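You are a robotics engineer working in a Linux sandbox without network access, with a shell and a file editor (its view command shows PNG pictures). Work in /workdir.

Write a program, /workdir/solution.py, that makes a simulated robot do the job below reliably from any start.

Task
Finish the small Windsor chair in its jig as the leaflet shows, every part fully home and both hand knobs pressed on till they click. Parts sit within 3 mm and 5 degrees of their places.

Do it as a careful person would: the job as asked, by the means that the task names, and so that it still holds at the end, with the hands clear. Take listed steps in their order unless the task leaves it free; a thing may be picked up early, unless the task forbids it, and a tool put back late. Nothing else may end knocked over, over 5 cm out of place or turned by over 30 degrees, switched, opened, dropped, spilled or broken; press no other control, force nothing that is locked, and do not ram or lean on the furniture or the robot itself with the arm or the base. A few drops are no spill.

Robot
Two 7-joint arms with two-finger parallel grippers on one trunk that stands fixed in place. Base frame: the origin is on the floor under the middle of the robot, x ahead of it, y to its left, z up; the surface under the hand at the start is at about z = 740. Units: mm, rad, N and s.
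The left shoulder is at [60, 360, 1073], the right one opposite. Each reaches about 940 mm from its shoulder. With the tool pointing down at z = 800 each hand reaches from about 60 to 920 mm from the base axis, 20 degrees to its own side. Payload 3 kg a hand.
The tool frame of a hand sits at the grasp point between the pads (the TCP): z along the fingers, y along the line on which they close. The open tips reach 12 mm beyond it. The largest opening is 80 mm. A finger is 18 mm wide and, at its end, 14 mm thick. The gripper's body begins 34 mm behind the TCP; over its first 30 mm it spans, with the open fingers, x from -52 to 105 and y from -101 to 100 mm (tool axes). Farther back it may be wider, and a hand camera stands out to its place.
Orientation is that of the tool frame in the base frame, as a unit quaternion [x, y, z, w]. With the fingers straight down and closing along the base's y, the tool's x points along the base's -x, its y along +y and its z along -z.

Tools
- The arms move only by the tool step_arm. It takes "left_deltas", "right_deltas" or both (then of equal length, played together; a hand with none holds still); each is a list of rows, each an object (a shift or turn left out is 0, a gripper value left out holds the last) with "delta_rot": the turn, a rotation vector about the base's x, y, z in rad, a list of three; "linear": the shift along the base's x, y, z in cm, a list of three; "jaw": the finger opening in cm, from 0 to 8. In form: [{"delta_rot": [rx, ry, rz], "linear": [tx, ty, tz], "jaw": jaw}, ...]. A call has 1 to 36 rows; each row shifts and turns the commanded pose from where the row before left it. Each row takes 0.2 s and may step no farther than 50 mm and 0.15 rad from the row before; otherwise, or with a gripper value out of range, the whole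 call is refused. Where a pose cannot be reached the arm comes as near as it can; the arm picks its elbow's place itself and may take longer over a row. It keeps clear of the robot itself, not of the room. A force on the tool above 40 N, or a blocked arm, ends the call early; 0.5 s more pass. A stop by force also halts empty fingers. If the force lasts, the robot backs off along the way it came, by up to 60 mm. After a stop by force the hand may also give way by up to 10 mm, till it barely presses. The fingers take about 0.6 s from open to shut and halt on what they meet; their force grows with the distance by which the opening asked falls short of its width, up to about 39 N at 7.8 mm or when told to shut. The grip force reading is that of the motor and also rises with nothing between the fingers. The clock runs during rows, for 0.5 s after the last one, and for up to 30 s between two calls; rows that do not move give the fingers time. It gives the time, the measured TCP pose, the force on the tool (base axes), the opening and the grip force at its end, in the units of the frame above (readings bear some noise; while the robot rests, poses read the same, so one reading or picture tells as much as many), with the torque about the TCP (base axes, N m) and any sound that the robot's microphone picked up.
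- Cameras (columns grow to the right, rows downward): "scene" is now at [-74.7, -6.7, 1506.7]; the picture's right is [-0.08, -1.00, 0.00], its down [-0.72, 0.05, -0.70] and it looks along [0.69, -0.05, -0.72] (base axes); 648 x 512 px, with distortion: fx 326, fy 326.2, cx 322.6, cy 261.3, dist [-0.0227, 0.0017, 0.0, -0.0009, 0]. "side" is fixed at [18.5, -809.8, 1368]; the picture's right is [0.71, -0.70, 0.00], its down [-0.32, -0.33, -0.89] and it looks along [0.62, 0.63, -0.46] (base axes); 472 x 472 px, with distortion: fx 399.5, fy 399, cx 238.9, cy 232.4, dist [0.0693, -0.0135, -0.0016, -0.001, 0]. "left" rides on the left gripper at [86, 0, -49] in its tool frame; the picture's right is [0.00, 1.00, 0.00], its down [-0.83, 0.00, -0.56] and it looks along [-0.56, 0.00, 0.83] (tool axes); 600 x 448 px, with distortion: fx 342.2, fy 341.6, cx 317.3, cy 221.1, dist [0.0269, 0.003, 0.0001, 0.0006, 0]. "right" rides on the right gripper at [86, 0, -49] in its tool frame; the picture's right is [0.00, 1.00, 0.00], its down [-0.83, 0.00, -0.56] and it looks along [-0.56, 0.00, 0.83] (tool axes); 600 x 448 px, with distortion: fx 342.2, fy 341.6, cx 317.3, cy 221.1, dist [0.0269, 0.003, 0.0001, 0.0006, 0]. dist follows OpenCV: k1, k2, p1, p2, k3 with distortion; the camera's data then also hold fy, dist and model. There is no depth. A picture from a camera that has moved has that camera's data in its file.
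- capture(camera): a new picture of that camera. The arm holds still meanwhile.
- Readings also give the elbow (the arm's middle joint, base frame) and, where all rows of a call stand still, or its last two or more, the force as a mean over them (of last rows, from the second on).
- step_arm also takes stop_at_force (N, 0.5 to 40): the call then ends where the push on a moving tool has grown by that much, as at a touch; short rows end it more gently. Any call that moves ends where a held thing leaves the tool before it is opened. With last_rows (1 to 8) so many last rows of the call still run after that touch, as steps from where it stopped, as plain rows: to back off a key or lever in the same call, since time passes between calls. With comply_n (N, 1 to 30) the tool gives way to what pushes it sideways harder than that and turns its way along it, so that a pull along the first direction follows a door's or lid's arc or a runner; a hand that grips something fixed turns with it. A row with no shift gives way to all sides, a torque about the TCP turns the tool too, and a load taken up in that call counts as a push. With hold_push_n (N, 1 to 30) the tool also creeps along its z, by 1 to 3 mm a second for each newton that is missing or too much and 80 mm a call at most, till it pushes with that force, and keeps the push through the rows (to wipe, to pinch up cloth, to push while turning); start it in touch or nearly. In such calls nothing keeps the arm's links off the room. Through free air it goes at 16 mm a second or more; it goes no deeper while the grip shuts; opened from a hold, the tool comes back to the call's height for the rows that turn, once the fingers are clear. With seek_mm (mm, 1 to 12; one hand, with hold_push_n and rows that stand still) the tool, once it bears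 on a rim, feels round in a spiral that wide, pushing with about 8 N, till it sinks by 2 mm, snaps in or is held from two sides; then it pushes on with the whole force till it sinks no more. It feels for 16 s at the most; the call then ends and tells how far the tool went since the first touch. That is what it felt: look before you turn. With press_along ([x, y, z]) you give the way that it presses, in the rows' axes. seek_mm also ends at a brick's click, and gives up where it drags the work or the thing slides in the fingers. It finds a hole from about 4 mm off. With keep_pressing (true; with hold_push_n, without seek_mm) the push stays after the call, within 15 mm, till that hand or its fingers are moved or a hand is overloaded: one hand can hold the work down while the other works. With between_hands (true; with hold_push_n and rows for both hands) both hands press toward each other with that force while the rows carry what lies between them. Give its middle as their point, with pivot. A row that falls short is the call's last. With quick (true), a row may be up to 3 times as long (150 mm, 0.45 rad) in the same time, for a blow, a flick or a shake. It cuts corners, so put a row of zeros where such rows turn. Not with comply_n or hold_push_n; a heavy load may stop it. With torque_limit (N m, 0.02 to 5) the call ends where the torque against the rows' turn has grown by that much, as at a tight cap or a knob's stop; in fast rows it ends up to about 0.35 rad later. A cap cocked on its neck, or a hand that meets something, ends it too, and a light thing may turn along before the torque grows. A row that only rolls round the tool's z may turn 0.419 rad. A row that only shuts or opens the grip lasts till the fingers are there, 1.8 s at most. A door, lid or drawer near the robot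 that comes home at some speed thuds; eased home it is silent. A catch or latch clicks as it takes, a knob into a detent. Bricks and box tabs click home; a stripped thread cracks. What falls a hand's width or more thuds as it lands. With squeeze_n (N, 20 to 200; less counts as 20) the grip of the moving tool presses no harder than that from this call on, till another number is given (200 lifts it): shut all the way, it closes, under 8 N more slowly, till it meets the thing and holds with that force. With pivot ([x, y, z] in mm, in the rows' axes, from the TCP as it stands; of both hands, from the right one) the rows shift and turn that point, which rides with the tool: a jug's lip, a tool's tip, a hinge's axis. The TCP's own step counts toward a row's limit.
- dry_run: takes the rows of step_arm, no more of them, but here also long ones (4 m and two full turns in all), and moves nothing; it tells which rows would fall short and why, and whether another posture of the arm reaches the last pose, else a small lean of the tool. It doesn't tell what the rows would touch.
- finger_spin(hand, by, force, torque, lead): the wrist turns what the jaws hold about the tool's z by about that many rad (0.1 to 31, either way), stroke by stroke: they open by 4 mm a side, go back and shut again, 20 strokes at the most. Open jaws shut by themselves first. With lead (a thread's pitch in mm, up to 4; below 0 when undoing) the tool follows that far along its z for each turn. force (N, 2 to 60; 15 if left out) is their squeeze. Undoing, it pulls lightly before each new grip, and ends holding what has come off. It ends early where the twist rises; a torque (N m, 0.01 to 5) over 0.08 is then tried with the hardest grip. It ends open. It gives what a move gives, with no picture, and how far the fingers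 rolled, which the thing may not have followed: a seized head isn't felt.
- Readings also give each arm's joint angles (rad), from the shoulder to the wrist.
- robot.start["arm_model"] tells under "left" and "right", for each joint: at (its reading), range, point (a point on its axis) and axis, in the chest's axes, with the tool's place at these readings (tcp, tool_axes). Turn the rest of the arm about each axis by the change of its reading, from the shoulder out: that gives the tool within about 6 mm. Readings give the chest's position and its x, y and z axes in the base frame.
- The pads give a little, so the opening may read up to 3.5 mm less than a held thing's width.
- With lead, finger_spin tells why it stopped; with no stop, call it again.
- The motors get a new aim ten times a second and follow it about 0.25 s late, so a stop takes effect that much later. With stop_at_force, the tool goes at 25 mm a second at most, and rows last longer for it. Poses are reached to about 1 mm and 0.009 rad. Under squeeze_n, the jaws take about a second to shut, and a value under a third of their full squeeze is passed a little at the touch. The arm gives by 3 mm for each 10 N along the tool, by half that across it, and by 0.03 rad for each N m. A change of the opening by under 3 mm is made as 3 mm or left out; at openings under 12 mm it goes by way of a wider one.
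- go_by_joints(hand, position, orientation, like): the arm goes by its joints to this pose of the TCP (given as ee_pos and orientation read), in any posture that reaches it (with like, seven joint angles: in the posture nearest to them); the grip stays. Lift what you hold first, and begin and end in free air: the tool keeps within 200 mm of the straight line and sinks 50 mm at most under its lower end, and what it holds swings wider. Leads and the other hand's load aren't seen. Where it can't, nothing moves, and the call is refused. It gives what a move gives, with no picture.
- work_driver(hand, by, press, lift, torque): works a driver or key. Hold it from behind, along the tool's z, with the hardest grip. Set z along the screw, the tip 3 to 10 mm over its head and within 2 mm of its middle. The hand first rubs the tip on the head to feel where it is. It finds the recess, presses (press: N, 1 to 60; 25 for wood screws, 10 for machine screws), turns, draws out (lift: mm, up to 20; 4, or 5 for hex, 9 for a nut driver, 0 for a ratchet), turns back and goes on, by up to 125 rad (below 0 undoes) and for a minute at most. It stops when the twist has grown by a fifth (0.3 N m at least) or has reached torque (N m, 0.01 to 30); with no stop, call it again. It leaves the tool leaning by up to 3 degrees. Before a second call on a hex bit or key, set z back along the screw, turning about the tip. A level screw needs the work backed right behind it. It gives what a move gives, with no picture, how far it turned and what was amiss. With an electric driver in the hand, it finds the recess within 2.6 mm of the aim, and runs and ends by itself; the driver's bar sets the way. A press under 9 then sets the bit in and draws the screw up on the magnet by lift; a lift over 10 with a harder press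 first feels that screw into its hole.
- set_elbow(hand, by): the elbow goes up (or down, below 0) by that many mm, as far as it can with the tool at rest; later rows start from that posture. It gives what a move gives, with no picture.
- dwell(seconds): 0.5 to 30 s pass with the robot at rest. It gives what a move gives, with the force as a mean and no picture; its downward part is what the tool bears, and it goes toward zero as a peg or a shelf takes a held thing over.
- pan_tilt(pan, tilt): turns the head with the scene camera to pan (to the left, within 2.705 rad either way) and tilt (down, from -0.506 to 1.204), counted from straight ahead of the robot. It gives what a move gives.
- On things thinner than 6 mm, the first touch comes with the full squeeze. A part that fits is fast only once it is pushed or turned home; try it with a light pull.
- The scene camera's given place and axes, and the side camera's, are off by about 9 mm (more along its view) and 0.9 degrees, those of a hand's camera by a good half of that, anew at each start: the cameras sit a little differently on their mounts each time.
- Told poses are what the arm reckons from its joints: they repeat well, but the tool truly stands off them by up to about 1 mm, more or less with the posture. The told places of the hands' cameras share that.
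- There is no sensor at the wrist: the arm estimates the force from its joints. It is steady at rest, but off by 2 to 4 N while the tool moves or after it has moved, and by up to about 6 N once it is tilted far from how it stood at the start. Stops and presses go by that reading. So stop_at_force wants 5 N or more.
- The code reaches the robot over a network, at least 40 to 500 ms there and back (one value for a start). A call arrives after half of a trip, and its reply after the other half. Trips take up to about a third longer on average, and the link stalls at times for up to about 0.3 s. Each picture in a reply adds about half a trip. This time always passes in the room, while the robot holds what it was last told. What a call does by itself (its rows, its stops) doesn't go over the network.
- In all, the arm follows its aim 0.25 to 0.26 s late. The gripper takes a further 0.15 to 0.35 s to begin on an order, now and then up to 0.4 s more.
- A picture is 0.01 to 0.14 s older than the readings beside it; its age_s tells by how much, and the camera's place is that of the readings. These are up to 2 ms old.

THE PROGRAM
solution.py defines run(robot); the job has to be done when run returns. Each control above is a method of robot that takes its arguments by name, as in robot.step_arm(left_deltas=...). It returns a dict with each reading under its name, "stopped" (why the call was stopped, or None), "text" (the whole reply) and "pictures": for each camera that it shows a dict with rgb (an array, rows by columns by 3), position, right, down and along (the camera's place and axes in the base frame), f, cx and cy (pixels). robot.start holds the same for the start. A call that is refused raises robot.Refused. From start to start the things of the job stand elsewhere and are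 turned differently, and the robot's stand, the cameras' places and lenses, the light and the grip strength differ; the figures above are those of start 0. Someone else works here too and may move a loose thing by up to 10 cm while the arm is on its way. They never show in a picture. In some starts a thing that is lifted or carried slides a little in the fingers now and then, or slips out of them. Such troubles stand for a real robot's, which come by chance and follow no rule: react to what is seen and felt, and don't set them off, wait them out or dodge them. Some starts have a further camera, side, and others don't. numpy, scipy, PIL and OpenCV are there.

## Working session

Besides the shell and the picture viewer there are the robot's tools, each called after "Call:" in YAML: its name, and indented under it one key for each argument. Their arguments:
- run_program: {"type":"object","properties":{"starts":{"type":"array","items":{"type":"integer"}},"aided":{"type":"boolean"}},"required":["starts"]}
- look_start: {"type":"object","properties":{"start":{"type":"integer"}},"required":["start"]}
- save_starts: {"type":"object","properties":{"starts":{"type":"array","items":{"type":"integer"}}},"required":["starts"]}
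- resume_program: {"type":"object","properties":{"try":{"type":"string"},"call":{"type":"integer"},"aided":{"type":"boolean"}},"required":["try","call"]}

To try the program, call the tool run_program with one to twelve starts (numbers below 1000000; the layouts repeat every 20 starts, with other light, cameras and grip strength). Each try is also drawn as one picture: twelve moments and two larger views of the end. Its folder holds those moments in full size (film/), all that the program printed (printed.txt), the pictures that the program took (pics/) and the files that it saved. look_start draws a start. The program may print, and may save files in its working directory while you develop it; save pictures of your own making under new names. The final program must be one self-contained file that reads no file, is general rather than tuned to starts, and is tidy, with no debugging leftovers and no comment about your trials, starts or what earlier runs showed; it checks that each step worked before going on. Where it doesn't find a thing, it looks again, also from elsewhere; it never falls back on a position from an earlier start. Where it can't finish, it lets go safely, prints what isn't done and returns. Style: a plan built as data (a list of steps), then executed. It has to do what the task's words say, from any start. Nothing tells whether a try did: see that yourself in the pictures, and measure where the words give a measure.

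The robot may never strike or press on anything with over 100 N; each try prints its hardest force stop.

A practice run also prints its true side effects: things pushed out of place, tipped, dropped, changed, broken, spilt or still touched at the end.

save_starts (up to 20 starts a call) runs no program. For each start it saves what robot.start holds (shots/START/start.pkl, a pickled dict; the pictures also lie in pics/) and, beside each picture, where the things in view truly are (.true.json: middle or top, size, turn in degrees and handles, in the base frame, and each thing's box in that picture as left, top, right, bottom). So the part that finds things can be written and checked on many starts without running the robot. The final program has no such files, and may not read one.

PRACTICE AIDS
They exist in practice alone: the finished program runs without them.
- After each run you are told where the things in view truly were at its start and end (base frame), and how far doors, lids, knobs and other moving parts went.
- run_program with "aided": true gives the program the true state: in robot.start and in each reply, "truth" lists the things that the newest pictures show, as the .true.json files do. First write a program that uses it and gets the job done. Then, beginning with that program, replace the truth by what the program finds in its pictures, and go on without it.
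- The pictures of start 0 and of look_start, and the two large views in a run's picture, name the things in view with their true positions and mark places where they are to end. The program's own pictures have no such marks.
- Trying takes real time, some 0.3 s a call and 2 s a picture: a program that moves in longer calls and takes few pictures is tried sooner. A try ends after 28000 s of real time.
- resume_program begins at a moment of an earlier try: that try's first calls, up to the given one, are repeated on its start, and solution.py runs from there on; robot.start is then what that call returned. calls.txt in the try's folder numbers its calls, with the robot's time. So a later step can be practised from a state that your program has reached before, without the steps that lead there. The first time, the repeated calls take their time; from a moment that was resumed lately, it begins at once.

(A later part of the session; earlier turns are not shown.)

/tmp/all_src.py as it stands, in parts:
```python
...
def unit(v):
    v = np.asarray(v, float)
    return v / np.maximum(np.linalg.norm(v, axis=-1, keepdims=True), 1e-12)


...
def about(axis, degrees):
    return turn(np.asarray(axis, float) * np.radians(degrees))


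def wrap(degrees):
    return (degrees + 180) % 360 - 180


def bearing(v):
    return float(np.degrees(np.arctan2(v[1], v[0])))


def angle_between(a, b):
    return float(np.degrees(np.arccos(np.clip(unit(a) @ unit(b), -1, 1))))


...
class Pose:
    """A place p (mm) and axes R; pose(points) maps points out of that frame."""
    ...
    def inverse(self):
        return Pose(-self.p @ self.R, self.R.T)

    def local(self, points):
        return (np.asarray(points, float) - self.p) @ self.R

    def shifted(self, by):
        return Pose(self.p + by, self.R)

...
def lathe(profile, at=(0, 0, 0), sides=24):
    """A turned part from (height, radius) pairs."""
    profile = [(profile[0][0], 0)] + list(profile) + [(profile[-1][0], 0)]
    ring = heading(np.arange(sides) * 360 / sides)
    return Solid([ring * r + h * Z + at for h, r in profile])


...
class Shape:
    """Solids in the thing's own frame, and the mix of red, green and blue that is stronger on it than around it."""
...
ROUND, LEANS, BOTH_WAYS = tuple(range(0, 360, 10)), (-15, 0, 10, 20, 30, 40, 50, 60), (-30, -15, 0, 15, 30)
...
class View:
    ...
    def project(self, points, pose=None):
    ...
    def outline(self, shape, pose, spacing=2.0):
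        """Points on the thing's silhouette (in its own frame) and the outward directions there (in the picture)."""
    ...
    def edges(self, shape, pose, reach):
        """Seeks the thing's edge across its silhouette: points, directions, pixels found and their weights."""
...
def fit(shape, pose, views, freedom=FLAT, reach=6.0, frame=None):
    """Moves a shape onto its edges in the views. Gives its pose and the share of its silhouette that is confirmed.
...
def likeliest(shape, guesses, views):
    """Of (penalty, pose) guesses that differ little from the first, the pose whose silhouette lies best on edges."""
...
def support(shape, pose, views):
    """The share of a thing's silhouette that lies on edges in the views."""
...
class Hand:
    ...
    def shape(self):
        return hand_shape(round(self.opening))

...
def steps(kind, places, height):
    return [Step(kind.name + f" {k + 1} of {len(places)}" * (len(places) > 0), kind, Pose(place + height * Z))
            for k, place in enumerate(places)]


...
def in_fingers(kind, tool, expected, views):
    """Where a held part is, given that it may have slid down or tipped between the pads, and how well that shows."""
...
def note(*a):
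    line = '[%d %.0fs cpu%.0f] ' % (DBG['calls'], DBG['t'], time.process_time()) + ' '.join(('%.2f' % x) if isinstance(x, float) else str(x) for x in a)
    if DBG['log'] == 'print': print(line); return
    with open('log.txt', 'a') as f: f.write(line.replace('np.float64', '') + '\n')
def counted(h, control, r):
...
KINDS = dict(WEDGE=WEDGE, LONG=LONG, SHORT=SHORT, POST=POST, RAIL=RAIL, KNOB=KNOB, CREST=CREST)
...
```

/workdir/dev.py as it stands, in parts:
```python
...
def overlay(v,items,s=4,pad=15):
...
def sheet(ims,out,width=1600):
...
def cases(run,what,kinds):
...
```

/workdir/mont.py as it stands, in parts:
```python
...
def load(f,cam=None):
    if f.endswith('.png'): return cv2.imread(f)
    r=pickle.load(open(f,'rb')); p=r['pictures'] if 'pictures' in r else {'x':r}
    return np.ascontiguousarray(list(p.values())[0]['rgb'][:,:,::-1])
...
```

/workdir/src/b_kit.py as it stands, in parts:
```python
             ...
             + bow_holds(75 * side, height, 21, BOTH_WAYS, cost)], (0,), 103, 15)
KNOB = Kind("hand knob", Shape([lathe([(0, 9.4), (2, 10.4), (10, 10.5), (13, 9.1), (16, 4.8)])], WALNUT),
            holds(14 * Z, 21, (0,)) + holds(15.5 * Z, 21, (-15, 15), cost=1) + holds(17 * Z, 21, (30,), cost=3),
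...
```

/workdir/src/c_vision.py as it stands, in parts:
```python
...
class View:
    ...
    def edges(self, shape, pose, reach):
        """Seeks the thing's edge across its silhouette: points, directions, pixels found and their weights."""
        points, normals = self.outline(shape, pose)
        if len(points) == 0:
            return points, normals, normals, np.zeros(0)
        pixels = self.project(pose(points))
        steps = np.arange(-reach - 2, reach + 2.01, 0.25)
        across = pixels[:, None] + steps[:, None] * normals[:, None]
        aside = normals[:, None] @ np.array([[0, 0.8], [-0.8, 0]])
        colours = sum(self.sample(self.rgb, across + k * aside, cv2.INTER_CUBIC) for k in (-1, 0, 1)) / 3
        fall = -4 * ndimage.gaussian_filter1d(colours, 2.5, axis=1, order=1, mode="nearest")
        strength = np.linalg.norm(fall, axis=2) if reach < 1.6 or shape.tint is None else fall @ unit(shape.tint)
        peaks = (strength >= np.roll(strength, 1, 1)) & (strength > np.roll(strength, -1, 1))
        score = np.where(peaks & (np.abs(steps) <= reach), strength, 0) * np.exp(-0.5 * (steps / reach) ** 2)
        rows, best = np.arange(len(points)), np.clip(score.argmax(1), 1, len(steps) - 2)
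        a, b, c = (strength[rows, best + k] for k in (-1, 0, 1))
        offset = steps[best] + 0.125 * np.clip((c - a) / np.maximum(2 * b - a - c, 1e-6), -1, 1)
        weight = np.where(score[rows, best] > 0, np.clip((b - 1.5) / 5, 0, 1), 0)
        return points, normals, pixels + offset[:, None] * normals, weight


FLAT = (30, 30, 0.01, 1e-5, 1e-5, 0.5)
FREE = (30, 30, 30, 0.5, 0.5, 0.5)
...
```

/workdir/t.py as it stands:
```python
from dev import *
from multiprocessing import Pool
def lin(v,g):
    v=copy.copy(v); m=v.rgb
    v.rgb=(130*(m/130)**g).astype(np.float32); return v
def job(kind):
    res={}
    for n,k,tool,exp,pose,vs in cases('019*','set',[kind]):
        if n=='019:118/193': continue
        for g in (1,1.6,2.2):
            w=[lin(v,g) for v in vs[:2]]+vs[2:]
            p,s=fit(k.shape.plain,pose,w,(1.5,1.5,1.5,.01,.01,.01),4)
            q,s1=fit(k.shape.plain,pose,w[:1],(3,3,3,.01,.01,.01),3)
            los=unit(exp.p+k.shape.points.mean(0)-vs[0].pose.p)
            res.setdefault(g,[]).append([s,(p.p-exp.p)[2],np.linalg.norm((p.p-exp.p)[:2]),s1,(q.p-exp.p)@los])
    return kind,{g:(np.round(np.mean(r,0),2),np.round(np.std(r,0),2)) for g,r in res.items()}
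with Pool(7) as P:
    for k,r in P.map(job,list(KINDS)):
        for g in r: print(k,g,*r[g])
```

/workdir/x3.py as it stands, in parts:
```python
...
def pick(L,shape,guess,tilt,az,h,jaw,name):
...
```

```bash
cd /workdir; cp -r src src_019; python3 - <<'E'
s=open('src/c_vision.py').read()
old=s[s.index("        fall = -4 * ndimage"):s.index("        return points, normals, pixels + offset")]
new='''        fall = -4 * ndimage.gaussian_filter1d(colours, 2.5, axis=1, order=1, mode="nearest")
        strength = np.linalg.norm(fall, axis=2) if reach < 1.6 or shape.tint is None else fall @ unit(shape.tint)
        peaks = (strength >= np.roll(strength, 1, 1)) & (strength > np.roll(strength, -1, 1))
        score = np.where(peaks & (np.abs(steps) <= reach), strength, 0) * np.exp(-0.5 * (steps / reach) ** 2)
        rows, best = np.arange(len(points)), score.argmax(1)
        weight = np.where(score[rows, best] > 0, np.clip((strength[rows, best] - 1.5) / 5, 0, 1), 0)
        # The lens blurs light, not pixel values, so the edge lies where the light falls off fastest.
        steepness = np.linalg.norm(fall * np.abs(colours) ** 1.2, axis=2)
        best = np.clip(np.where(np.abs(steps - steps[best, None]) < 0.8, steepness, -1).argmax(1), 1, len(steps) - 2)
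        a, b, c = (steepness[rows, best + k] for k in (-1, 0, 1))
        offset = steps[best] + 0.125 * np.clip((c - a) / np.maximum(2 * b - a - c, 1e-6), -1, 1)
'''
open('src/c_vision.py','w').write(s.replace(old,new))
E
sed -i 's/for g in (1,1.6,2.2)/for g in (1,)/; s/Pool(7)/Pool(2)/' t.py; python3 t.py
```

```text
WEDGE 1 [ 0.94 -0.12  0.57  0.94 -0.1 ] [0.04 0.23 0.4  0.06 0.54]
LONG 1 [ 0.87 -0.6   0.55  0.92  1.9 ] [0.07 0.45 0.31 0.06 1.01]
SHORT 1 [ 0.83  0.59  0.53  0.88 -0.68] [0.05 0.5  0.33 0.04 0.79]
POST 1 [ 0.86 -0.12  0.47  0.91 -1.09] [0.05 0.27 0.17 0.04 0.45]
RAIL 1 [0.83 0.37 0.75 0.87 0.33] [0.04 0.66 0.4  0.04 0.38]
KNOB 1 [ 0.78  0.36  0.72  0.85 -1.51] [0.05 0.44 0.46 0.06 0.62]
CREST 1 [0.86 0.02 0.65 0.87 0.81] [0.05 0.39 0.32 0.06 0.71]
```

```bash
cd /workdir; cat > t.py <<'E'
from dev import *
for n,k,tool,exp,pose,vs in cases('019*','hand',['KNOB']):
    fr=Pose(tool.p,about(Z,bearing(tool.R[:,1])-90))
    pose,sh=in_fingers(k,tool,exp,vs)
    p,s=fit(k.shape.plain,pose,vs[:1],(5,1.5,5,0.02,0.02,0.03),3,fr)
    w=vs[1].pose
    print(n,'tilt',round(angle_between(tool.R[:,2],-Z)),[round(support(k.shape,pose,[v]),1) for v in vs],[len(v.outline(k.shape,pose)[0]) for v in vs[:2]],'exp',np.round(fr.local(exp.p)-fr.local(pose.p),1),np.round(fr.local(p.p)-fr.local(pose.p),1),'watch az',round(wrap(bearing(pose.p-w.p)-fr.yaw)),'el',round(np.degrees(np.arcsin(unit(w.p-pose.p)[2]))),round(np.linalg.norm(w.p-pose.p)))
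ims=[]
for n,k,tool,exp,pose,vs in cases('019*','hand',['KNOB']):
    if n in('019:119/607','019:115/732','019:115/618'):
        pose,sh=in_fingers(k,tool,exp,vs)
        ims+=[overlay(v,[(k.shape,pose)],s=4,pad=25) for v in vs[:2]]
sheet(ims,'v/a.png',1500)
E
python3 t.py
```

```text
019:108/596 tilt 0 [0.9, 0.1, 0.2] [70, 6] exp [ 1.8 -0.8 -2.1] [-0.5  0.   0.4] watch az -141 el 22 299
019:108/635 tilt 0 [0.8, 0.1, 0.2] [65, 7] exp [ 1.4  0.4 -1.6] [-0.4  0.1  0.3] watch az 141 el 24 294
019:109/584 tilt 0 [0.8, 0.3, 0.5] [77, 9] exp [ 0.4 -0.3 -1.4] [-0.6 -0.   0.5] watch az 141 el 23 293
019:109/618 tilt 30 [0.6, 0.3, 0.3] [87, 13] exp [ 1.3  0.5 -1.4] [-1.8 -0.2  0.3] watch az 41 el 23 293
019:112/641 tilt 0 [0.6, 0.0, 0.0] [77, 0] exp [ 0.8 -0.4 -1.3] [-0.8  0.1  0.6] watch az -90 el 22 287
019:112/682 tilt 0 [0.8, 0.2, 0.3] [73, 9] exp [-0.   0.9 -1.1] [-0.2 -0.   0.1] watch az 140 el 22 273
019:113/620 tilt 0 [0.8, 0.3, 0.2] [78, 4] exp [-0.4  0.4 -0.8] [-0.5 -0.1  0.4] watch az -40 el 22 347
019:113/661 tilt 15 [0.5, 0.0, 0.0] [74, 0] exp [ 1.1  0.3 -0.8] [-0.3 -1.   0.4] watch az -90 el 23 302
019:114/610 tilt 0 [0.8, 0.1, 0.3] [68, 6] exp [ 1.1 -0.9 -0.7] [-0.6  0.1  0.5] watch az 139 el 24 286
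019:114/651 tilt 29 [0.8, 0.0, 0.0] [85, 0] exp [ 1.8 -0.5 -0.7] [-0.3  0.   0. ] watch az -90 el 23 289
019:115/618 tilt 0 [0.7, 0.1, 0.0] [72, 7] exp [ 0.2  0.1 -1.2] [-0.6 -0.1  0.5] watch az 141 el 23 286
019:115/732 tilt 30 [0.6, 0.0, 0.0] [93, 0] exp [ 2.1  0.1 -1.3] [0. 0. 0.] watch az -90 el 22 284
019:115/743 tilt 29 [0.5, 0.0, 0.0] [74, 0] exp [-1.8  0.1 -3.7] [ 0.8  0.  -0.1] watch az -89 el 25 289
019:115/748 tilt 30 [0.5, 0.0, 0.0] [71, 0] exp [-1.7  0.   0.4] [-0.3  0.   0. ] watch az -89 el 23 285
019:116/605 tilt 0 [0.7, 0.4, 0.6] [79, 9] exp [ 0.8 -0.2 -2.4] [-0.7 -0.1  0.6] watch az -40 el 22 342
019:116/645 tilt 15 [0.8, 0.0, 0.0] [68, 0] exp [ 0.6 -0.3 -1.3] [-0. -0.  0.] watch az -90 el 22 300
019:117/581 tilt 0 [0.9, 0.7, 0.5] [60, 10] exp [ 0.2 -0.2 -1.7] [-0.9 -0.   0.7] watch az 41 el 22 286
019:117/619 tilt 30 [0.7, 0.0, 0.0] [94, 0] exp [ 3.3 -0.5 -1.2] [-0.1 -0.   0. ] watch az -91 el 22 296
019:119/607 tilt 30 [0.8, 0.0, 0.0] [82, 0] exp [ 3.3 -1.  -0.9] [-0.1  0.   0. ] watch az 90 el 21 283
019:119/616 tilt 30 [0.5, 0.0, 0.0] [79, 0] exp [ 0.8 -0.  -4.4] [-3.6 -0.3  0.7] watch az 89 el 24 287
019:119/621 tilt 30 [0.6, 0.0, 0.0] [86, 0] exp [ 2.6 -0.6 -0.1] [-1.1 -0.   0.1] watch az 89 el 21 283
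019:119/669 tilt 30 [0.8, 0.0, 0.0] [99, 0] exp [ 2.6 -0.3  0. ] [ 0. -0.  0.] watch az -90 el 23 291
019:119/679 tilt 30 [0.2, 0.0, 0.0] [101, 0] exp [0.2 0.  0.1] [-0.3  0.  -0. ] watch az -90 el 25 297
019:119/714 tilt 30 [0.4, 0.0, 0.0] [92, 0] exp [-0.1 -0.2 -0. ] [ 0.3 -0.1 -0. ] watch az -89 el 23 292
```

View /workdir/v/a.png

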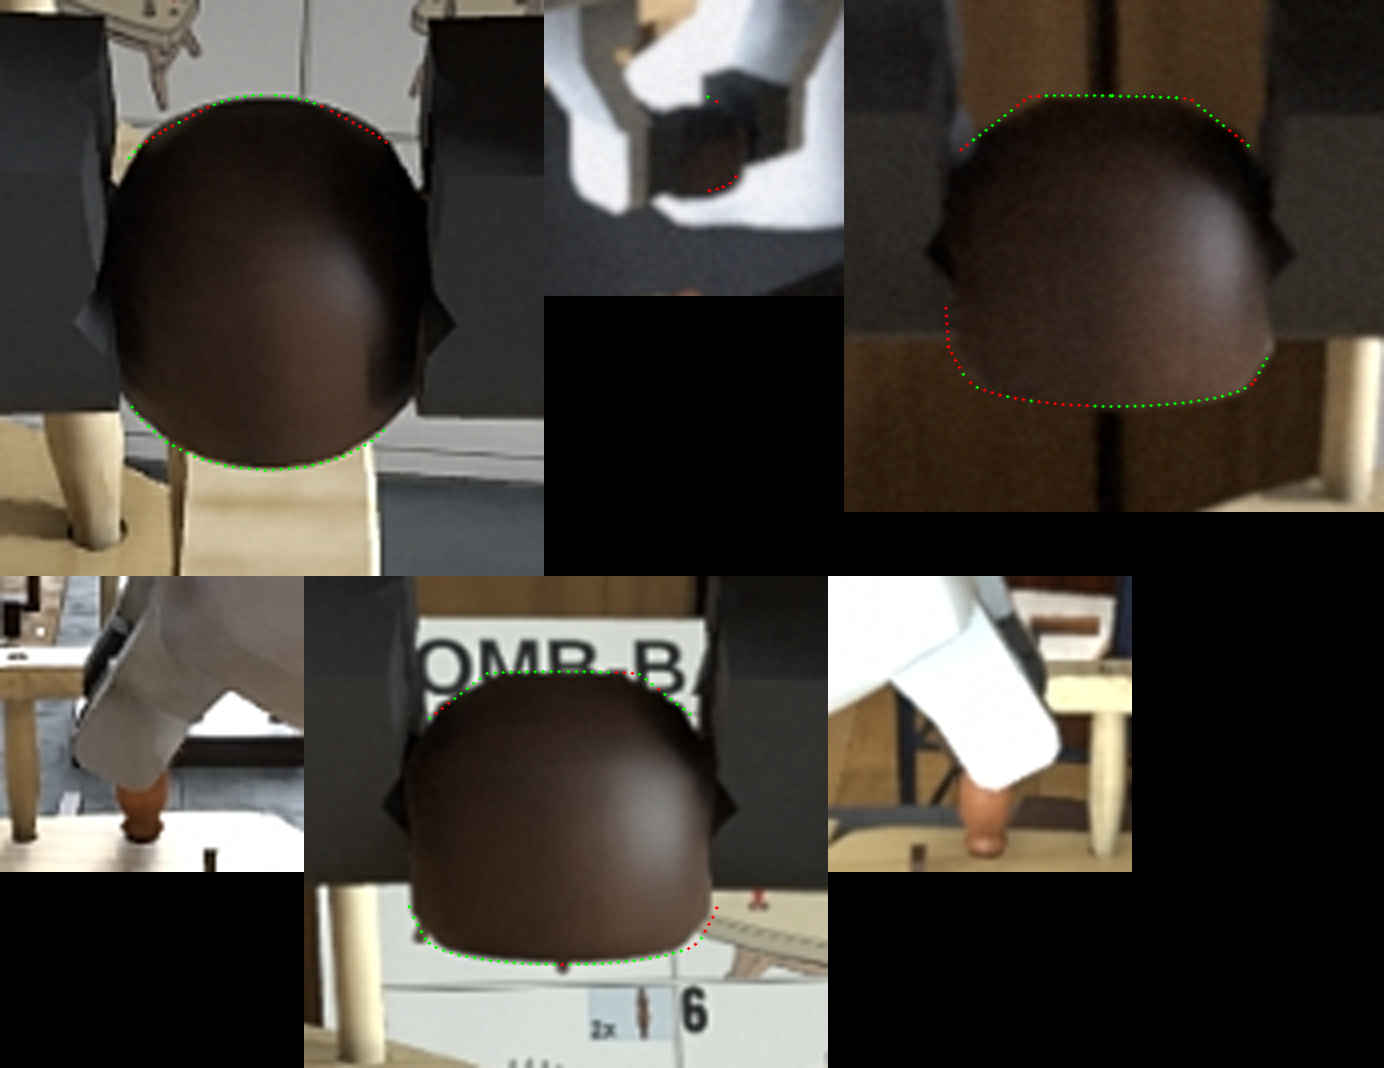

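```bash
cd /workdir; python3 - <<'E'
import json,glob
seen={}
for f in glob.glob('shots/*/pics/*.true.json'):
    d=json.load(open(f)); d=d if isinstance(d,list) else d.get('things',d)
    for t in d: seen.setdefault(t['name'],set()).add((tuple(t['size']),tuple(t.get('foot_top_z',()))))
for k,v in seen.items(): print(k,list(v)[:3])
E
cat > t.py <<'E'
from dev import *
C=[c for c in cases('019*','hand',['KNOB']) if c[0] not in ('019:115/743','019:115/748','019:119/616','019:119/621','019:119/679','019:119/714','019:113/661')]
S=[c for c in cases('019*','set',['KNOB'])]
def make(p): return Shape([lathe([(0,p[0]),(p[1],p[2]),(p[3],p[4]),(p[5],p[6]),(p[7],p[8]),(p[9],p[10])],sides=32)],None)
p0=np.array([9.4,2,10.4,10,10.5,12.5,9.6,14.6,7.6,16,4.8])
items=[]
for n,k,tool,exp,pose,vs in C+S:
    v=vs[0]; c=exp.p+8*Z; los=unit(c-v.pose.p); a=unit(np.cross(los,Z)); fr=Pose(c,np.array([a,np.cross(los,a),los]).T)
    q=Pose(pose.p-los*((pose.p-exp.p)@los),exp.R)
    items.append([v,fr,q])
p=p0.copy()
for it in range(4):
    sh=make(p); rows=[];rhs=[]
    for I in items:
        v,fr,q=I; q,s=fit(sh,q,[v],(2,2,.01,.003,.003,1e-5),3,fr); I[2]=q
        pts,nrm,found,w=v.edges(sh,q,2.0)
        if len(pts)<10: continue
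        r=((found-v.project(q(pts)))*nrm).sum(1)
        H=np.array([0,p[1],p[3],p[5],p[7],p[9]]); seg=np.array([np.interp(pts[:,2],H,np.eye(6)[j]) for j in range(6)]).T
        rad=unit(pts*(1,1,0))
        dr=((v.project(q(pts+.1*rad))-v.project(q(pts)))*nrm).sum(1)/.1; dz=((v.project(q(pts+.1*Z))-v.project(q(pts)))*nrm).sum(1)/.1
        J=np.c_[seg[:,0]*dr,seg[:,1]*dz,seg[:,1]*dr,seg[:,2]*dz,seg[:,2]*dr,seg[:,3]*dz,seg[:,3]*dr,seg[:,4]*dz,seg[:,4]*dr,seg[:,5]*dz,seg[:,5]*dr]
        N=np.stack([((v.project(q(pts)+.1*fr.R[:,j])-v.project(q(pts)))*nrm).sum(1)/.1 for j in (0,1)],1)
        W=np.sqrt(w/(1+(r/.7)**2))[:,None]; J*=W;N*=W;r=r*W[:,0]
        P=np.eye(len(r))-N@np.linalg.pinv(N); rows.append(P@J); rhs.append(P@r)
    A=np.concatenate(rows); b=np.concatenate(rhs)
    p=p+np.linalg.solve(A.T@A+20*np.eye(11),A.T@b); print(np.round(p,2),round(float(np.sqrt((b**2).mean())),3))
E
python3 t.py
```

```text
long spindle [((12.0, 12.0, 178.0), (746.0, 924.0))]
short spindle [((12.0, 12.0, 86.0), (746.0, 831.0))]
arm post [((18.0, 18.0, 95.0), (746.0, 841.0))]
bent arm rail [((197.0, 155.0, 12.0), (740.0, 765.0)), ((197.0, 155.0, 12.0), (752.0, 764.0)), ((197.0, 155.0, 12.0), (739.0, 768.0))]
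curved crest rail [((160.0, 54.0, 30.0), (740.0, 770.0))]
walnut leg wedge [((14.0, 5.0, 29.0), (745.0, 774.0))]
walnut hand knob [((21.0, 21.0, 17.0), (740.0, 757.0))]
small windsor chair [((226.0, 208.0, 135.0), (740.0, 875.0))]
[ 9.45  1.94 10.44 10.19 10.5  12.6   9.48 14.6   7.87 16.19  4.6 ] 0.388
[ 9.29  1.94 10.45 10.46 10.5  12.6   9.49 14.74  7.99 16.5   4.35] 0.346
[ 9.15  1.97 10.46 10.67 10.48 12.56  9.52 14.86  8.02 16.69  4.17] 0.302
[ 9.08  1.98 10.46 10.77 10.48 12.53  9.53 14.93  8.02 16.77  4.09] 0.286
```

```bash
cd /workdir; awk '/== long spindle 2/,/STATE/' runs/019_start114/log.txt | grep -v anchor | cut -c1-190;  awk '/== long spindle 2/,/STATE/' runs/019_start112/log.txt | grep -v anchor | cut -c1-190; awk '/== short spindle 3/,/STATE/' runs/019_start119/log.txt | grep -v anchor | cut -c1-190
```

```text
[246 277s cpu35] == long spindle 2 of 5 left cost 0.66 tilt 10 [  0.   0. 158.] az -36 -80
[251 285s cpu35]   elbow right 142.90 [ 0.27 -0.48  0.34  2.75 -0.27  0.33  0.67] [-14.89  13.03  -8.63]
[252 286s cpu35]   elbow right 53.25 [ 0.27 -0.48  0.33  2.75 -0.26  0.33  0.67] [-14.52  12.88  -8.25]
[254 286s cpu35] before grip 0.98 [-1.88  0.29  0.27] p254
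[258 291s cpu35] gripped left [ 32.09 372.7   28.94] F [-0.4  0.8  0.7] T [-0.08 -0.01 -0.06] open 6.10
[259 292s cpu35] lifted left [ 32.59 372.1   70.14] F [ 0.5  1.9 -0.5] T [-0.28 -0.03 -0.04] open 5.80
[264 299s cpu36] in hand 0.64 [100.5 -29.1  25.2] yaw -80.0 lean [-0.4  0.5] moved [ 0.65  0.06 -1.06 -0.5  -0.12 -0.  ] [0.68, 0.72, 0.49]
[270 307s cpu36]   ! left step_arm [ 98.69 -31.62 156.62] F [-0.4  1.1  1.7] open 5.80 ["stopped in row 14 (left hand): FORCE"]
[270 307s cpu36] lowered 15.62 [-0.4  1.1  1.7]
[271 310s cpu36] pushed 15 {} 15.42 [-1.1  2.1 14.8] 5.80
[274 311s cpu37] in hand 0.67 [ 98.6 -31.   14.6] yaw -80.1 lean [0.2 0.3] moved [ 0.51  0.05 -2.36  0.02 -0.13 -0.  ] [0.61, 0.86, 0.59]
[279 314s cpu37] in hand 0.67 [ 99.5 -29.4  23.9] yaw -80.1 lean [0.3 0.4] moved [-0.1   0.08 -1.78 -0.03  0.09 -0.  ] [0.65, 0.83, 0.54]
[284 321s cpu37]   ! left step_arm [ 99.59 -31.82 156.52] F [-0.7  1.6  1.9] open 5.80 ["stopped in row 15 (left hand): FORCE"]
[284 321s cpu37] lowered 11.38 [-0.7  1.6  1.9]
[285 324s cpu37] pushed 15 {} 11.18 [-1.2  1.5 14.7] 5.80
[286 341s cpu37]   ! left step_arm [ 98.99 -31.32 155.52] F [-1.2  0.8  9.6] open 5.80 ['the left tool went since the first touch: [-0.8, 0.5, -0.8]']
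[286 341s cpu37] pushed 15 {'seek_mm': 4} 10.38 [-1.2  0.8  9.6] 5.80
[287 343s cpu37] pushed 28 {} 9.69 [-2.29  1.   27.6 ] 5.80
[291 347s cpu38] set 0.77 [ 98.5 -30.8 -18.4] yaw -80.0 lean [-0.1  0.4] off [-0.2  -0.69 -0.39] [0.74, 0.87, 0.71]
[291 347s cpu38] STATE 6
[285 317s cpu38] == long spindle 2 of 5 right cost 1.11 tilt 0 [  0.   0. 158.] az 50 50
[291 327s cpu38]   elbow left 47.15 [ 0.45 -0.72 -0.15  2.34  0.32  1.08 -0.83] [ 2.17  8.35 -3.62]
[292 328s cpu38]   elbow left 47.66 [ 0.45 -0.72 -0.15  2.34  0.32  1.08 -0.83] [ 2.17  8.35 -3.62]
[294 330s cpu38]   elbow left 46.01 [ 0.46 -0.72 -0.16  2.6   0.37  0.83 -0.92] [ 1.23  8.53 -4.79]
[295 331s cpu38]   elbow left 45.98 [ 0.46 -0.72 -0.16  2.6   0.37  0.83 -0.92] [ 1.41  8.76 -4.67]
[297 331s cpu38] before grip 0.98 [-0.23 -0.24  0.11] p297
[301 335s cpu38] gripped right [ 41.76 242.58  28.86] F [ 1.6 -0.1  2.9] T [-0.07  0.22 -0.02] open 6.30
[302 337s cpu38] lifted right [ 41.76 242.48  69.06] F [0.9 0.1 0. ] T [-0.02  0.08 -0.09] open 6.30
[307 342s cpu39] in hand 0.86 [100.5 -29.9  27.9] yaw 49.9 lean [-0.8 -0.4] moved [ 1.77  0.28  2.23  0.26 -0.71  0.  ] [0.88, 0.89, 0.77]
[313 348s cpu39]   ! right step_arm [ 99.83 -29.42 157.59] F [1.4 0.4 1.9] open 6.30 ["stopped in row 12 (right hand): FORCE"]
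[313 348s cpu39] lowered 19.95 [1.4 0.4 1.9]
[314 352s cpu39] pushed 15 {} 19.75 [ 1.   0.6 14.8] 6.40
[317 353s cpu40] in hand 0.83 [ 97.7 -31.5  18.1] yaw 50.2 lean [0.6 0.7] moved [-1.77 -1.63  0.13 -0.69  0.78  0.  ] [0.83, 0.87, 0.77]
[323 357s cpu40] in hand 0.85 [ 99.2 -30.5  27.4] yaw 50.2 lean [0.5 0.4] moved [-0.17 -0.49  1.1  -0.1   0.    0.  ] [0.87, 0.77, 0.86]
[326 363s cpu40]   ! right step_arm [ 98.53 -29.62 139.69] F [ 0.2 -0.4  3.7] open 6.40 ["stopped in row 16 (right hand): FORCE"]
[326 363s cpu40] lowered 3.24 [ 0.2 -0.4  3.7]
[327 365s cpu40] pushed 15 {} 3.05 [-0.3 -1.2 13.7] 6.40
[328 367s cpu40] pushed 28 {} -10.45 [-0.   0.6 20.9] 6.40
[332 369s cpu41] set 0.86 [ 99.1 -29.6 -18.5] yaw 50.0 lean [-0.2 -0. ] off [ 0.38  0.49 -0.46] [0.88, 0.87, 0.79]
[332 369s cpu41] STATE 6
[426 560s cpu57] == short spindle 3 of 4 left cost 1.01 tilt 0 [ 0.  0. 62.] az -74 -10
[432 567s cpu57] before grip 0.89 [0.18 0.15 0.81] p432
[436 573s cpu57] gripped left [ 43.76 217.52 -67.45] F [ 0.3 -0.1 -1.8] T [ 0.02 -0.02  0.16] open 10.70
[437 575s cpu57] lifted left [ 42.86 218.12 -27.85] F [ 0.4 -0.3 -1.1] T [ 0.05  0.   -0.22] open 10.70
[442 581s cpu58] in hand 0.82 [ 22.1 -87.3  28.2] yaw -10.0 lean [ 0.3 -0.3] moved [-0.08  0.19  1.47  0.21  0.21 -0.  ] [0.93, 0.72, 0.64]
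[447 589s cpu58]   ! left step_arm [ 23.16 -88.63  60.89] F [ 1.1 -1.  -0.4] open 10.70 ["stopped in row 12 (left hand): FORCE"]
[447 589s cpu58] lowered 18.82 [ 1.1 -1.  -0.4]
[448 592s cpu58] pushed 15 {} 3.21 [-2.7   0.99 12.8 ] 11.00
[449 594s cpu58] pushed 28 {} -8.99 [-4.91  3.79 27.7 ] 11.30
[453 598s cpu59] set 0.85 [ 21.4 -87.4 -17. ] yaw -10.0 lean [0.1 0. ] off [-0.72  0.35  1.01] [0.89, 0.68, 0.91]
[453 598s cpu59] STATE 12
```

```bash
cd /workdir; python3 - <<'E'
s=open('src/b_kit.py').read()
s=s.replace("[(0, 9.4), (2, 10.4), (10, 10.5), (13, 9.1), (16, 4.8)]","[(0, 9.1), (2, 10.5), (10.8, 10.5), (12.5, 9.55), (15, 8), (16.9, 4)]")
open('src/b_kit.py','w').write(s)
E
cat > t.py <<'E'
from dev import *
ims=[]
for n,k,tool,exp,pose,vs in cases('019_start11[24]','hand',['LONG']):
    if n in('019:114/264','019:114/279','019:112/307'):
        p,sh=in_fingers(k,tool,exp,vs); print(n,sh,p.p-pose.p)
        ims+=[overlay(v,[(k.shape,pose)],s=3,pad=30) for v in vs]
sheet(ims,'v/a.png',1900)
E
python3 t.py
```

```text
019:112/307 0.8208319544792175 [ 0.66 -0.77 -0.18]
019:114/264 0.6917692422866821 [ 0.09  0.32 -0.01]
019:114/279 0.7303314208984375 [ 0.06  0.41 -0.44]
```

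View /workdir/v/a.png

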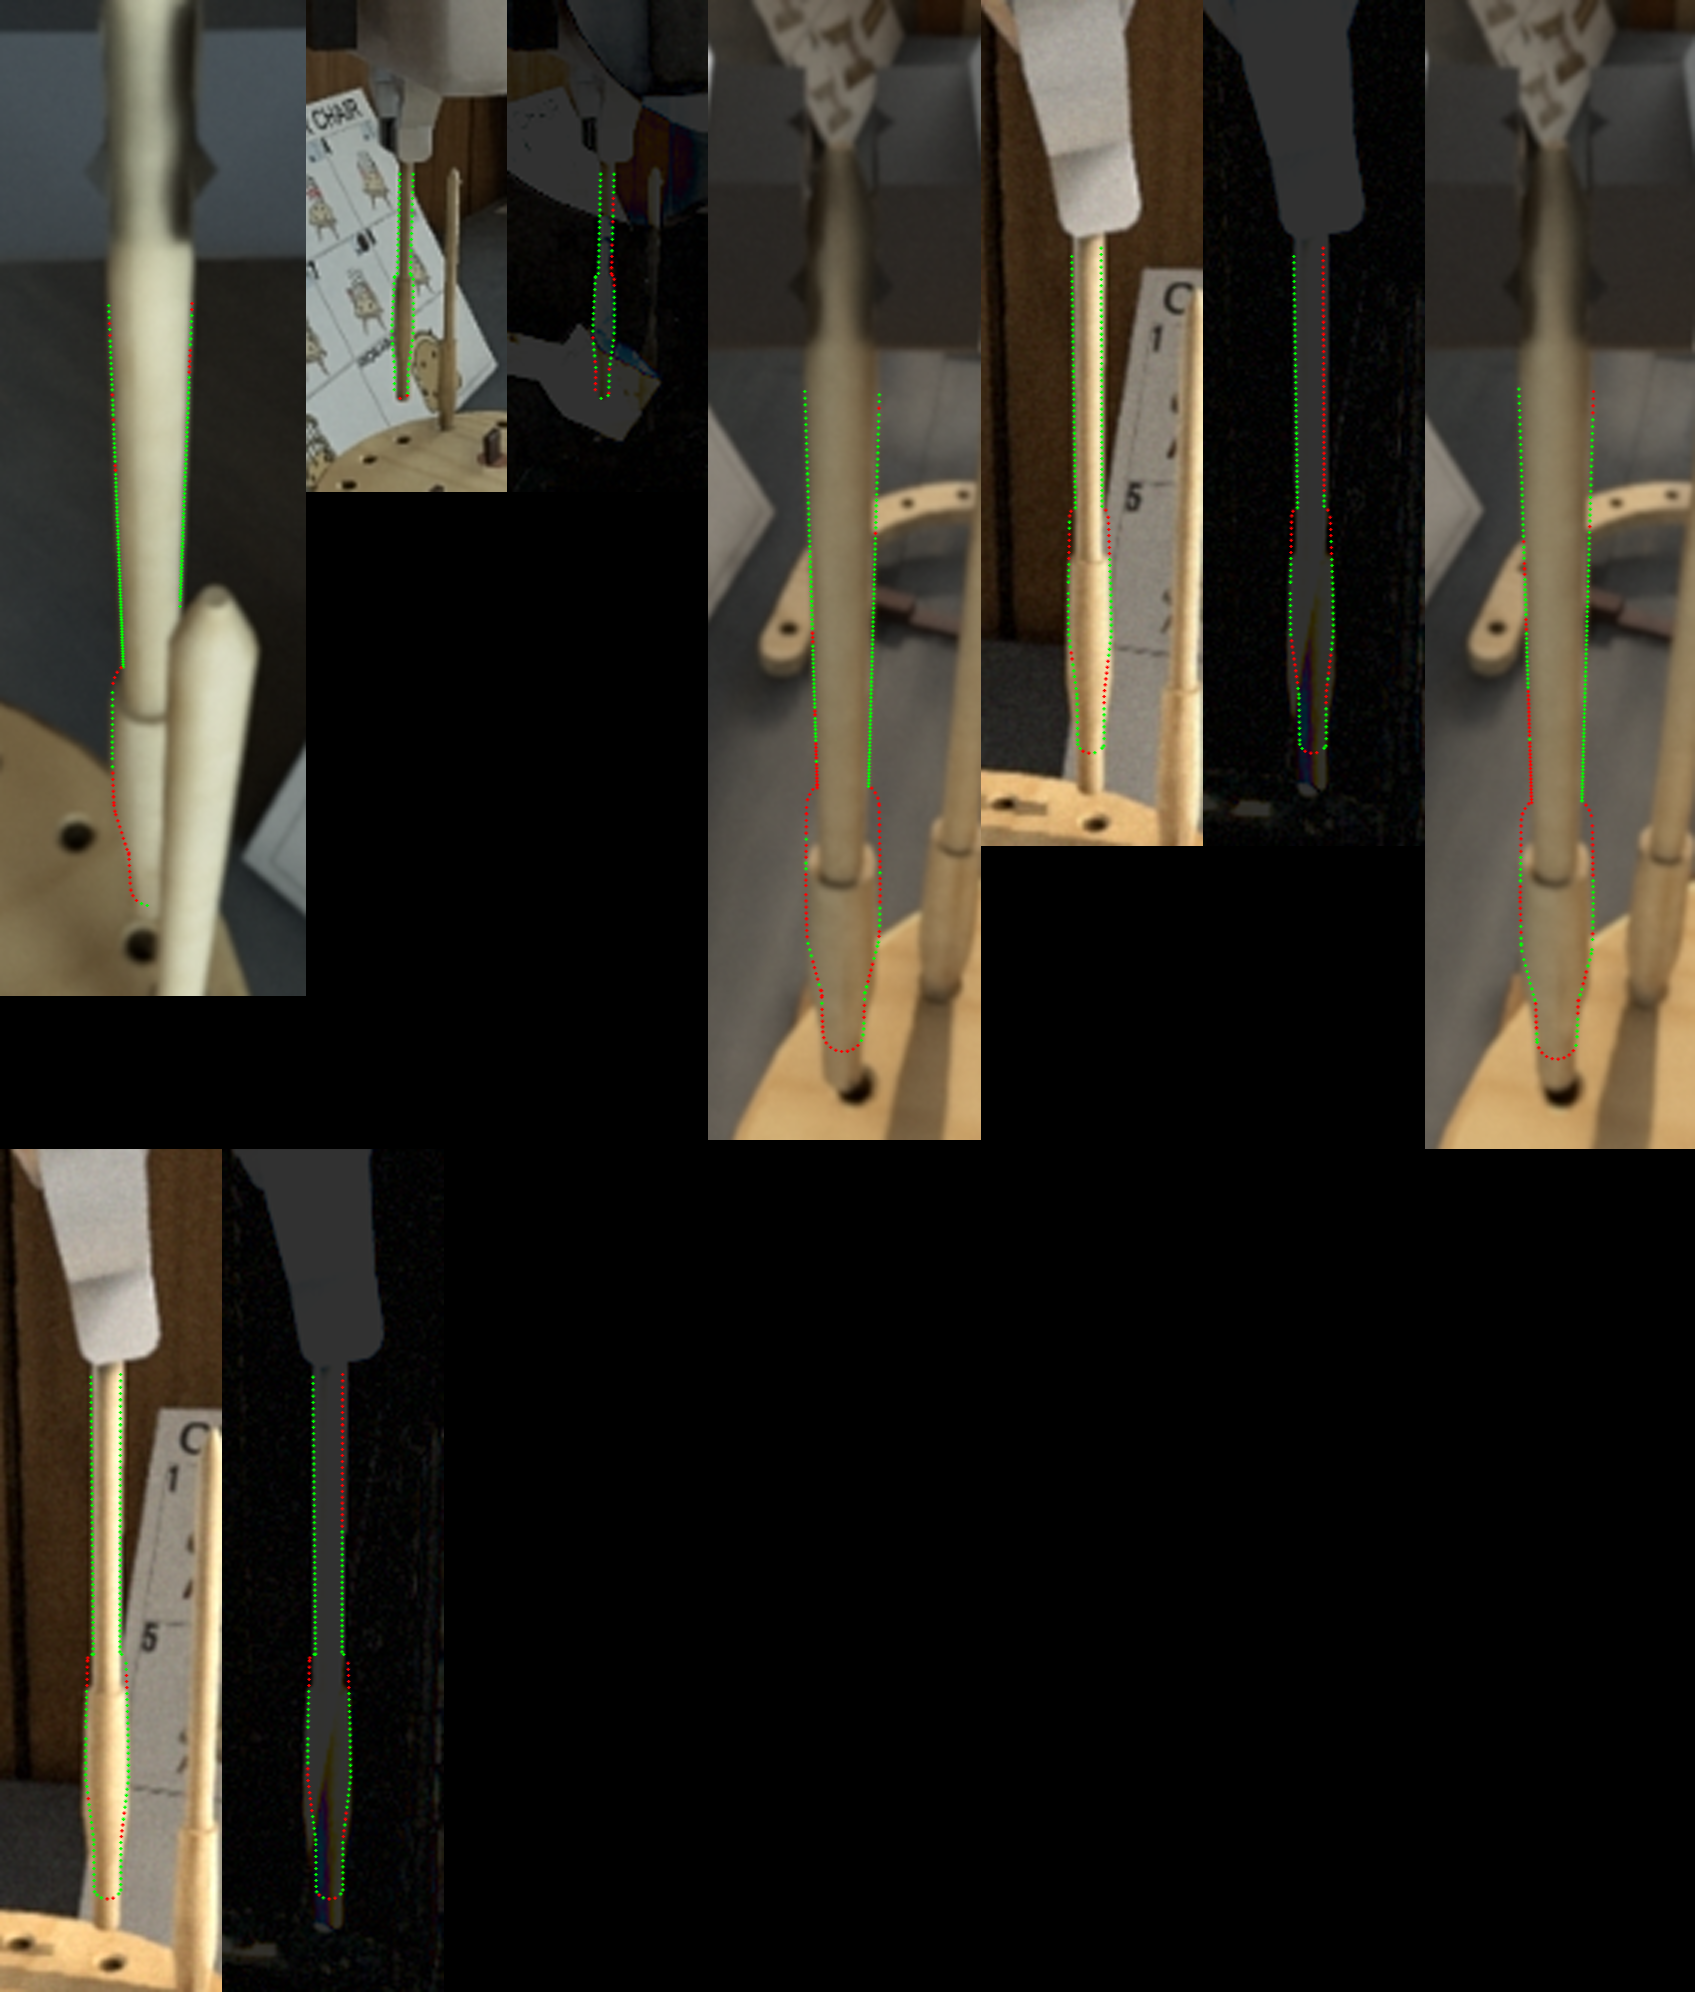

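```bash
cd /workdir; cat > t.py <<'E'
from dev import *
from multiprocessing import Pool
def new(kind, tool, expected, views):
    frame = Pose(tool.p, about(Z, bearing(tool.R[:, 1]) - 90))
    inside = frame.inverse() * expected
    spin = 1e-5 if kind.spins is ROUND else 0.03
    out=[]
    for drops in ((0,-1,1),range(2,7),range(7,12),range(12,18),range(18,26),range(-2,-8,-1)):
        guesses = [(0.002 * ahead ** 2 + 0.008 * abs(tip), frame * Pose((ahead, 0, -drop), about(Y, tip)) * inside)
               for drop, ahead, tip in product(drops, (0, -1, 1, -2, 2, -3, 3, -4, 4),(0, -0.7, 0.7, -1.5, 1.5, -2.5, 2.5, -4, 4,-6,6))]
        guess = likeliest(kind.shape, guesses, views)
        p,s=fit(kind.shape.plain, guess, views, (2, 1.5, 1.5, 0.02, 0.02, spin), 4, frame)
        out.append((s,[support(kind.shape,p,[v]) for v in views],p.p,(p.p-expected.p)[2]))
    return out
BAD={'019:114/264':-15.4,'019:114/274':-13,'019:114/279':-11.2,'019:112/307':-2,'019:112/317':-2,'019:112/323':-3}
def job(kind):
    res=[]; rng=np.random.default_rng(1)
    for n,k,tool,exp,pose,vs in cases('019*','hand',[kind]):
        true=pose.p+BAD.get(n,0)*Z
        for s in (0,rng.uniform(2,{'WEDGE':8,'KNOB':5}.get(kind,20))*(n not in BAD)):
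            e=exp.shifted(s*Z); t=time.process_time()
            o=new(k,tool,e,vs); t=time.process_time()-t
            res.append((n,kind,s,true,o,in_fingers(k,tool,e,vs)[0].p,t))
    return res
with Pool(2) as P: R=sum(P.map(job,list(KINDS),1),[])
pickle.dump(R,open('/tmp/R.pkl','wb')); print(len(R),np.mean([r[-1] for r in R]))
E
time python3 t.py
```

```text
392 0.793608004066327
real	3m30.838s
user	6m51.101s
sys	0m3.842s
```

```bash
cd /workdir; cat > t.py <<'E'
from dev import *
R=pickle.load(open('/tmp/R.pkl','rb'))
def rep(tag,pick):
    print(tag)
    for kind in KINDS:
        for slid in (0,1):
            e=np.array([pick(r)-r[3] for r in R if r[1]==kind and (r[2]>0)==slid])
            print('  %s%s n%d z>2:%d z>4:%d xy>1.5:%d'%(kind,'*'*slid,len(e),(abs(e[:,2])>2).sum(),(abs(e[:,2])>4).sum(),(np.hypot(e[:,0],e[:,1])>1.5).sum()),end='')
        print()
rep('old',lambda r:r[5])
for pen in (0.02,0.05):
    rep('new %.2f'%pen,lambda r:max(r[4],key=lambda o:o[0]-pen*min(1,abs(o[3])/4))[2])
for r in R:
    b=max(r[4],key=lambda o:o[0]-.03*min(1,abs(o[3])/4))
    if abs((b[2]-r[3])[2])>2.5: print(r[0],r[1],round(r[2],1),[(round(o[0],2),round((o[2]-r[3])[2],1)) for o in r[4]])
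E
python3 t.py | sed 's/np.float64//g'
```

```text
old
  WEDGE n47 z>2:0 z>4:0 xy>1.5:1  WEDGE* n47 z>2:0 z>4:0 xy>1.5:6
  LONG n55 z>2:8 z>4:6 xy>1.5:0  LONG* n43 z>2:36 z>4:31 xy>1.5:0
  SHORT n37 z>2:0 z>4:0 xy>1.5:0  SHORT* n37 z>2:11 z>4:7 xy>1.5:1
  POST n18 z>2:0 z>4:0 xy>1.5:0  POST* n18 z>2:1 z>4:1 xy>1.5:0
  RAIL n11 z>2:0 z>4:0 xy>1.5:0  RAIL* n11 z>2:0 z>4:0 xy>1.5:0
  KNOB n24 z>2:1 z>4:1 xy>1.5:8  KNOB* n24 z>2:2 z>4:2 xy>1.5:6
  CREST n10 z>2:0 z>4:0 xy>1.5:0  CREST* n10 z>2:1 z>4:0 xy>1.5:1
new 0.02
  WEDGE n47 z>2:0 z>4:0 xy>1.5:5  WEDGE* n47 z>2:1 z>4:1 xy>1.5:7
  LONG n55 z>2:1 z>4:0 xy>1.5:0  LONG* n43 z>2:2 z>4:0 xy>1.5:0
  SHORT n37 z>2:0 z>4:0 xy>1.5:0  SHORT* n37 z>2:1 z>4:1 xy>1.5:0
  POST n18 z>2:0 z>4:0 xy>1.5:1  POST* n18 z>2:0 z>4:0 xy>1.5:1
  RAIL n11 z>2:0 z>4:0 xy>1.5:0  RAIL* n11 z>2:0 z>4:0 xy>1.5:0
  KNOB n24 z>2:1 z>4:1 xy>1.5:6  KNOB* n24 z>2:1 z>4:1 xy>1.5:6
  CREST n10 z>2:0 z>4:0 xy>1.5:0  CREST* n10 z>2:0 z>4:0 xy>1.5:1
new 0.05
  WEDGE n47 z>2:0 z>4:0 xy>1.5:5  WEDGE* n47 z>2:1 z>4:1 xy>1.5:7
  LONG n55 z>2:1 z>4:0 xy>1.5:0  LONG* n43 z>2:2 z>4:0 xy>1.5:0
  SHORT n37 z>2:0 z>4:0 xy>1.5:0  SHORT* n37 z>2:1 z>4:1 xy>1.5:0
  POST n18 z>2:0 z>4:0 xy>1.5:1  POST* n18 z>2:0 z>4:0 xy>1.5:1
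  RAIL n11 z>2:0 z>4:0 xy>1.5:0  RAIL* n11 z>2:0 z>4:0 xy>1.5:0
  KNOB n24 z>2:1 z>4:1 xy>1.5:6  KNOB* n24 z>2:1 z>4:1 xy>1.5:6
  CREST n10 z>2:0 z>4:0 xy>1.5:0  CREST* n10 z>2:0 z>4:0 xy>1.5:1
019:115/209 WEDGE 7.8 [(0.94, (7.9)), (0.71, (3.0)), (0.77, (-0.2)), (0.77, (-2.1)), (0.47, (-8.8)), (0.47, (11.6))]
019:119/357 LONG 4.7 [(0.81, (3.1)), (0.82, (1.2)), (0.79, (-0.7)), (0.71, (-6.2)), (0.6, (-12.7)), (0.78, (4.9))]
019:108/440 SHORT 4.6 [(0.8, (2.4)), (0.78, (-0.3)), (0.76, (-1.1)), (0.57, (-8.2)), (0.44, (-15.4)), (0.83, (4.2))]
019:119/679 KNOB 0 [(0.18, (0.1)), (0.21, (-2.0)), (0.36, (-7.8)), (0.24, (-16.6)), (0.33, (-24.8)), (0.39, (5.0))]
019:119/679 KNOB 3.5 [(0.37, (4.9)), (0.2, (-1.4)), (0.33, (-7.8)), (0.39, (-9.5)), (0.33, (-15.8)), (0.42, (7.7))]
```

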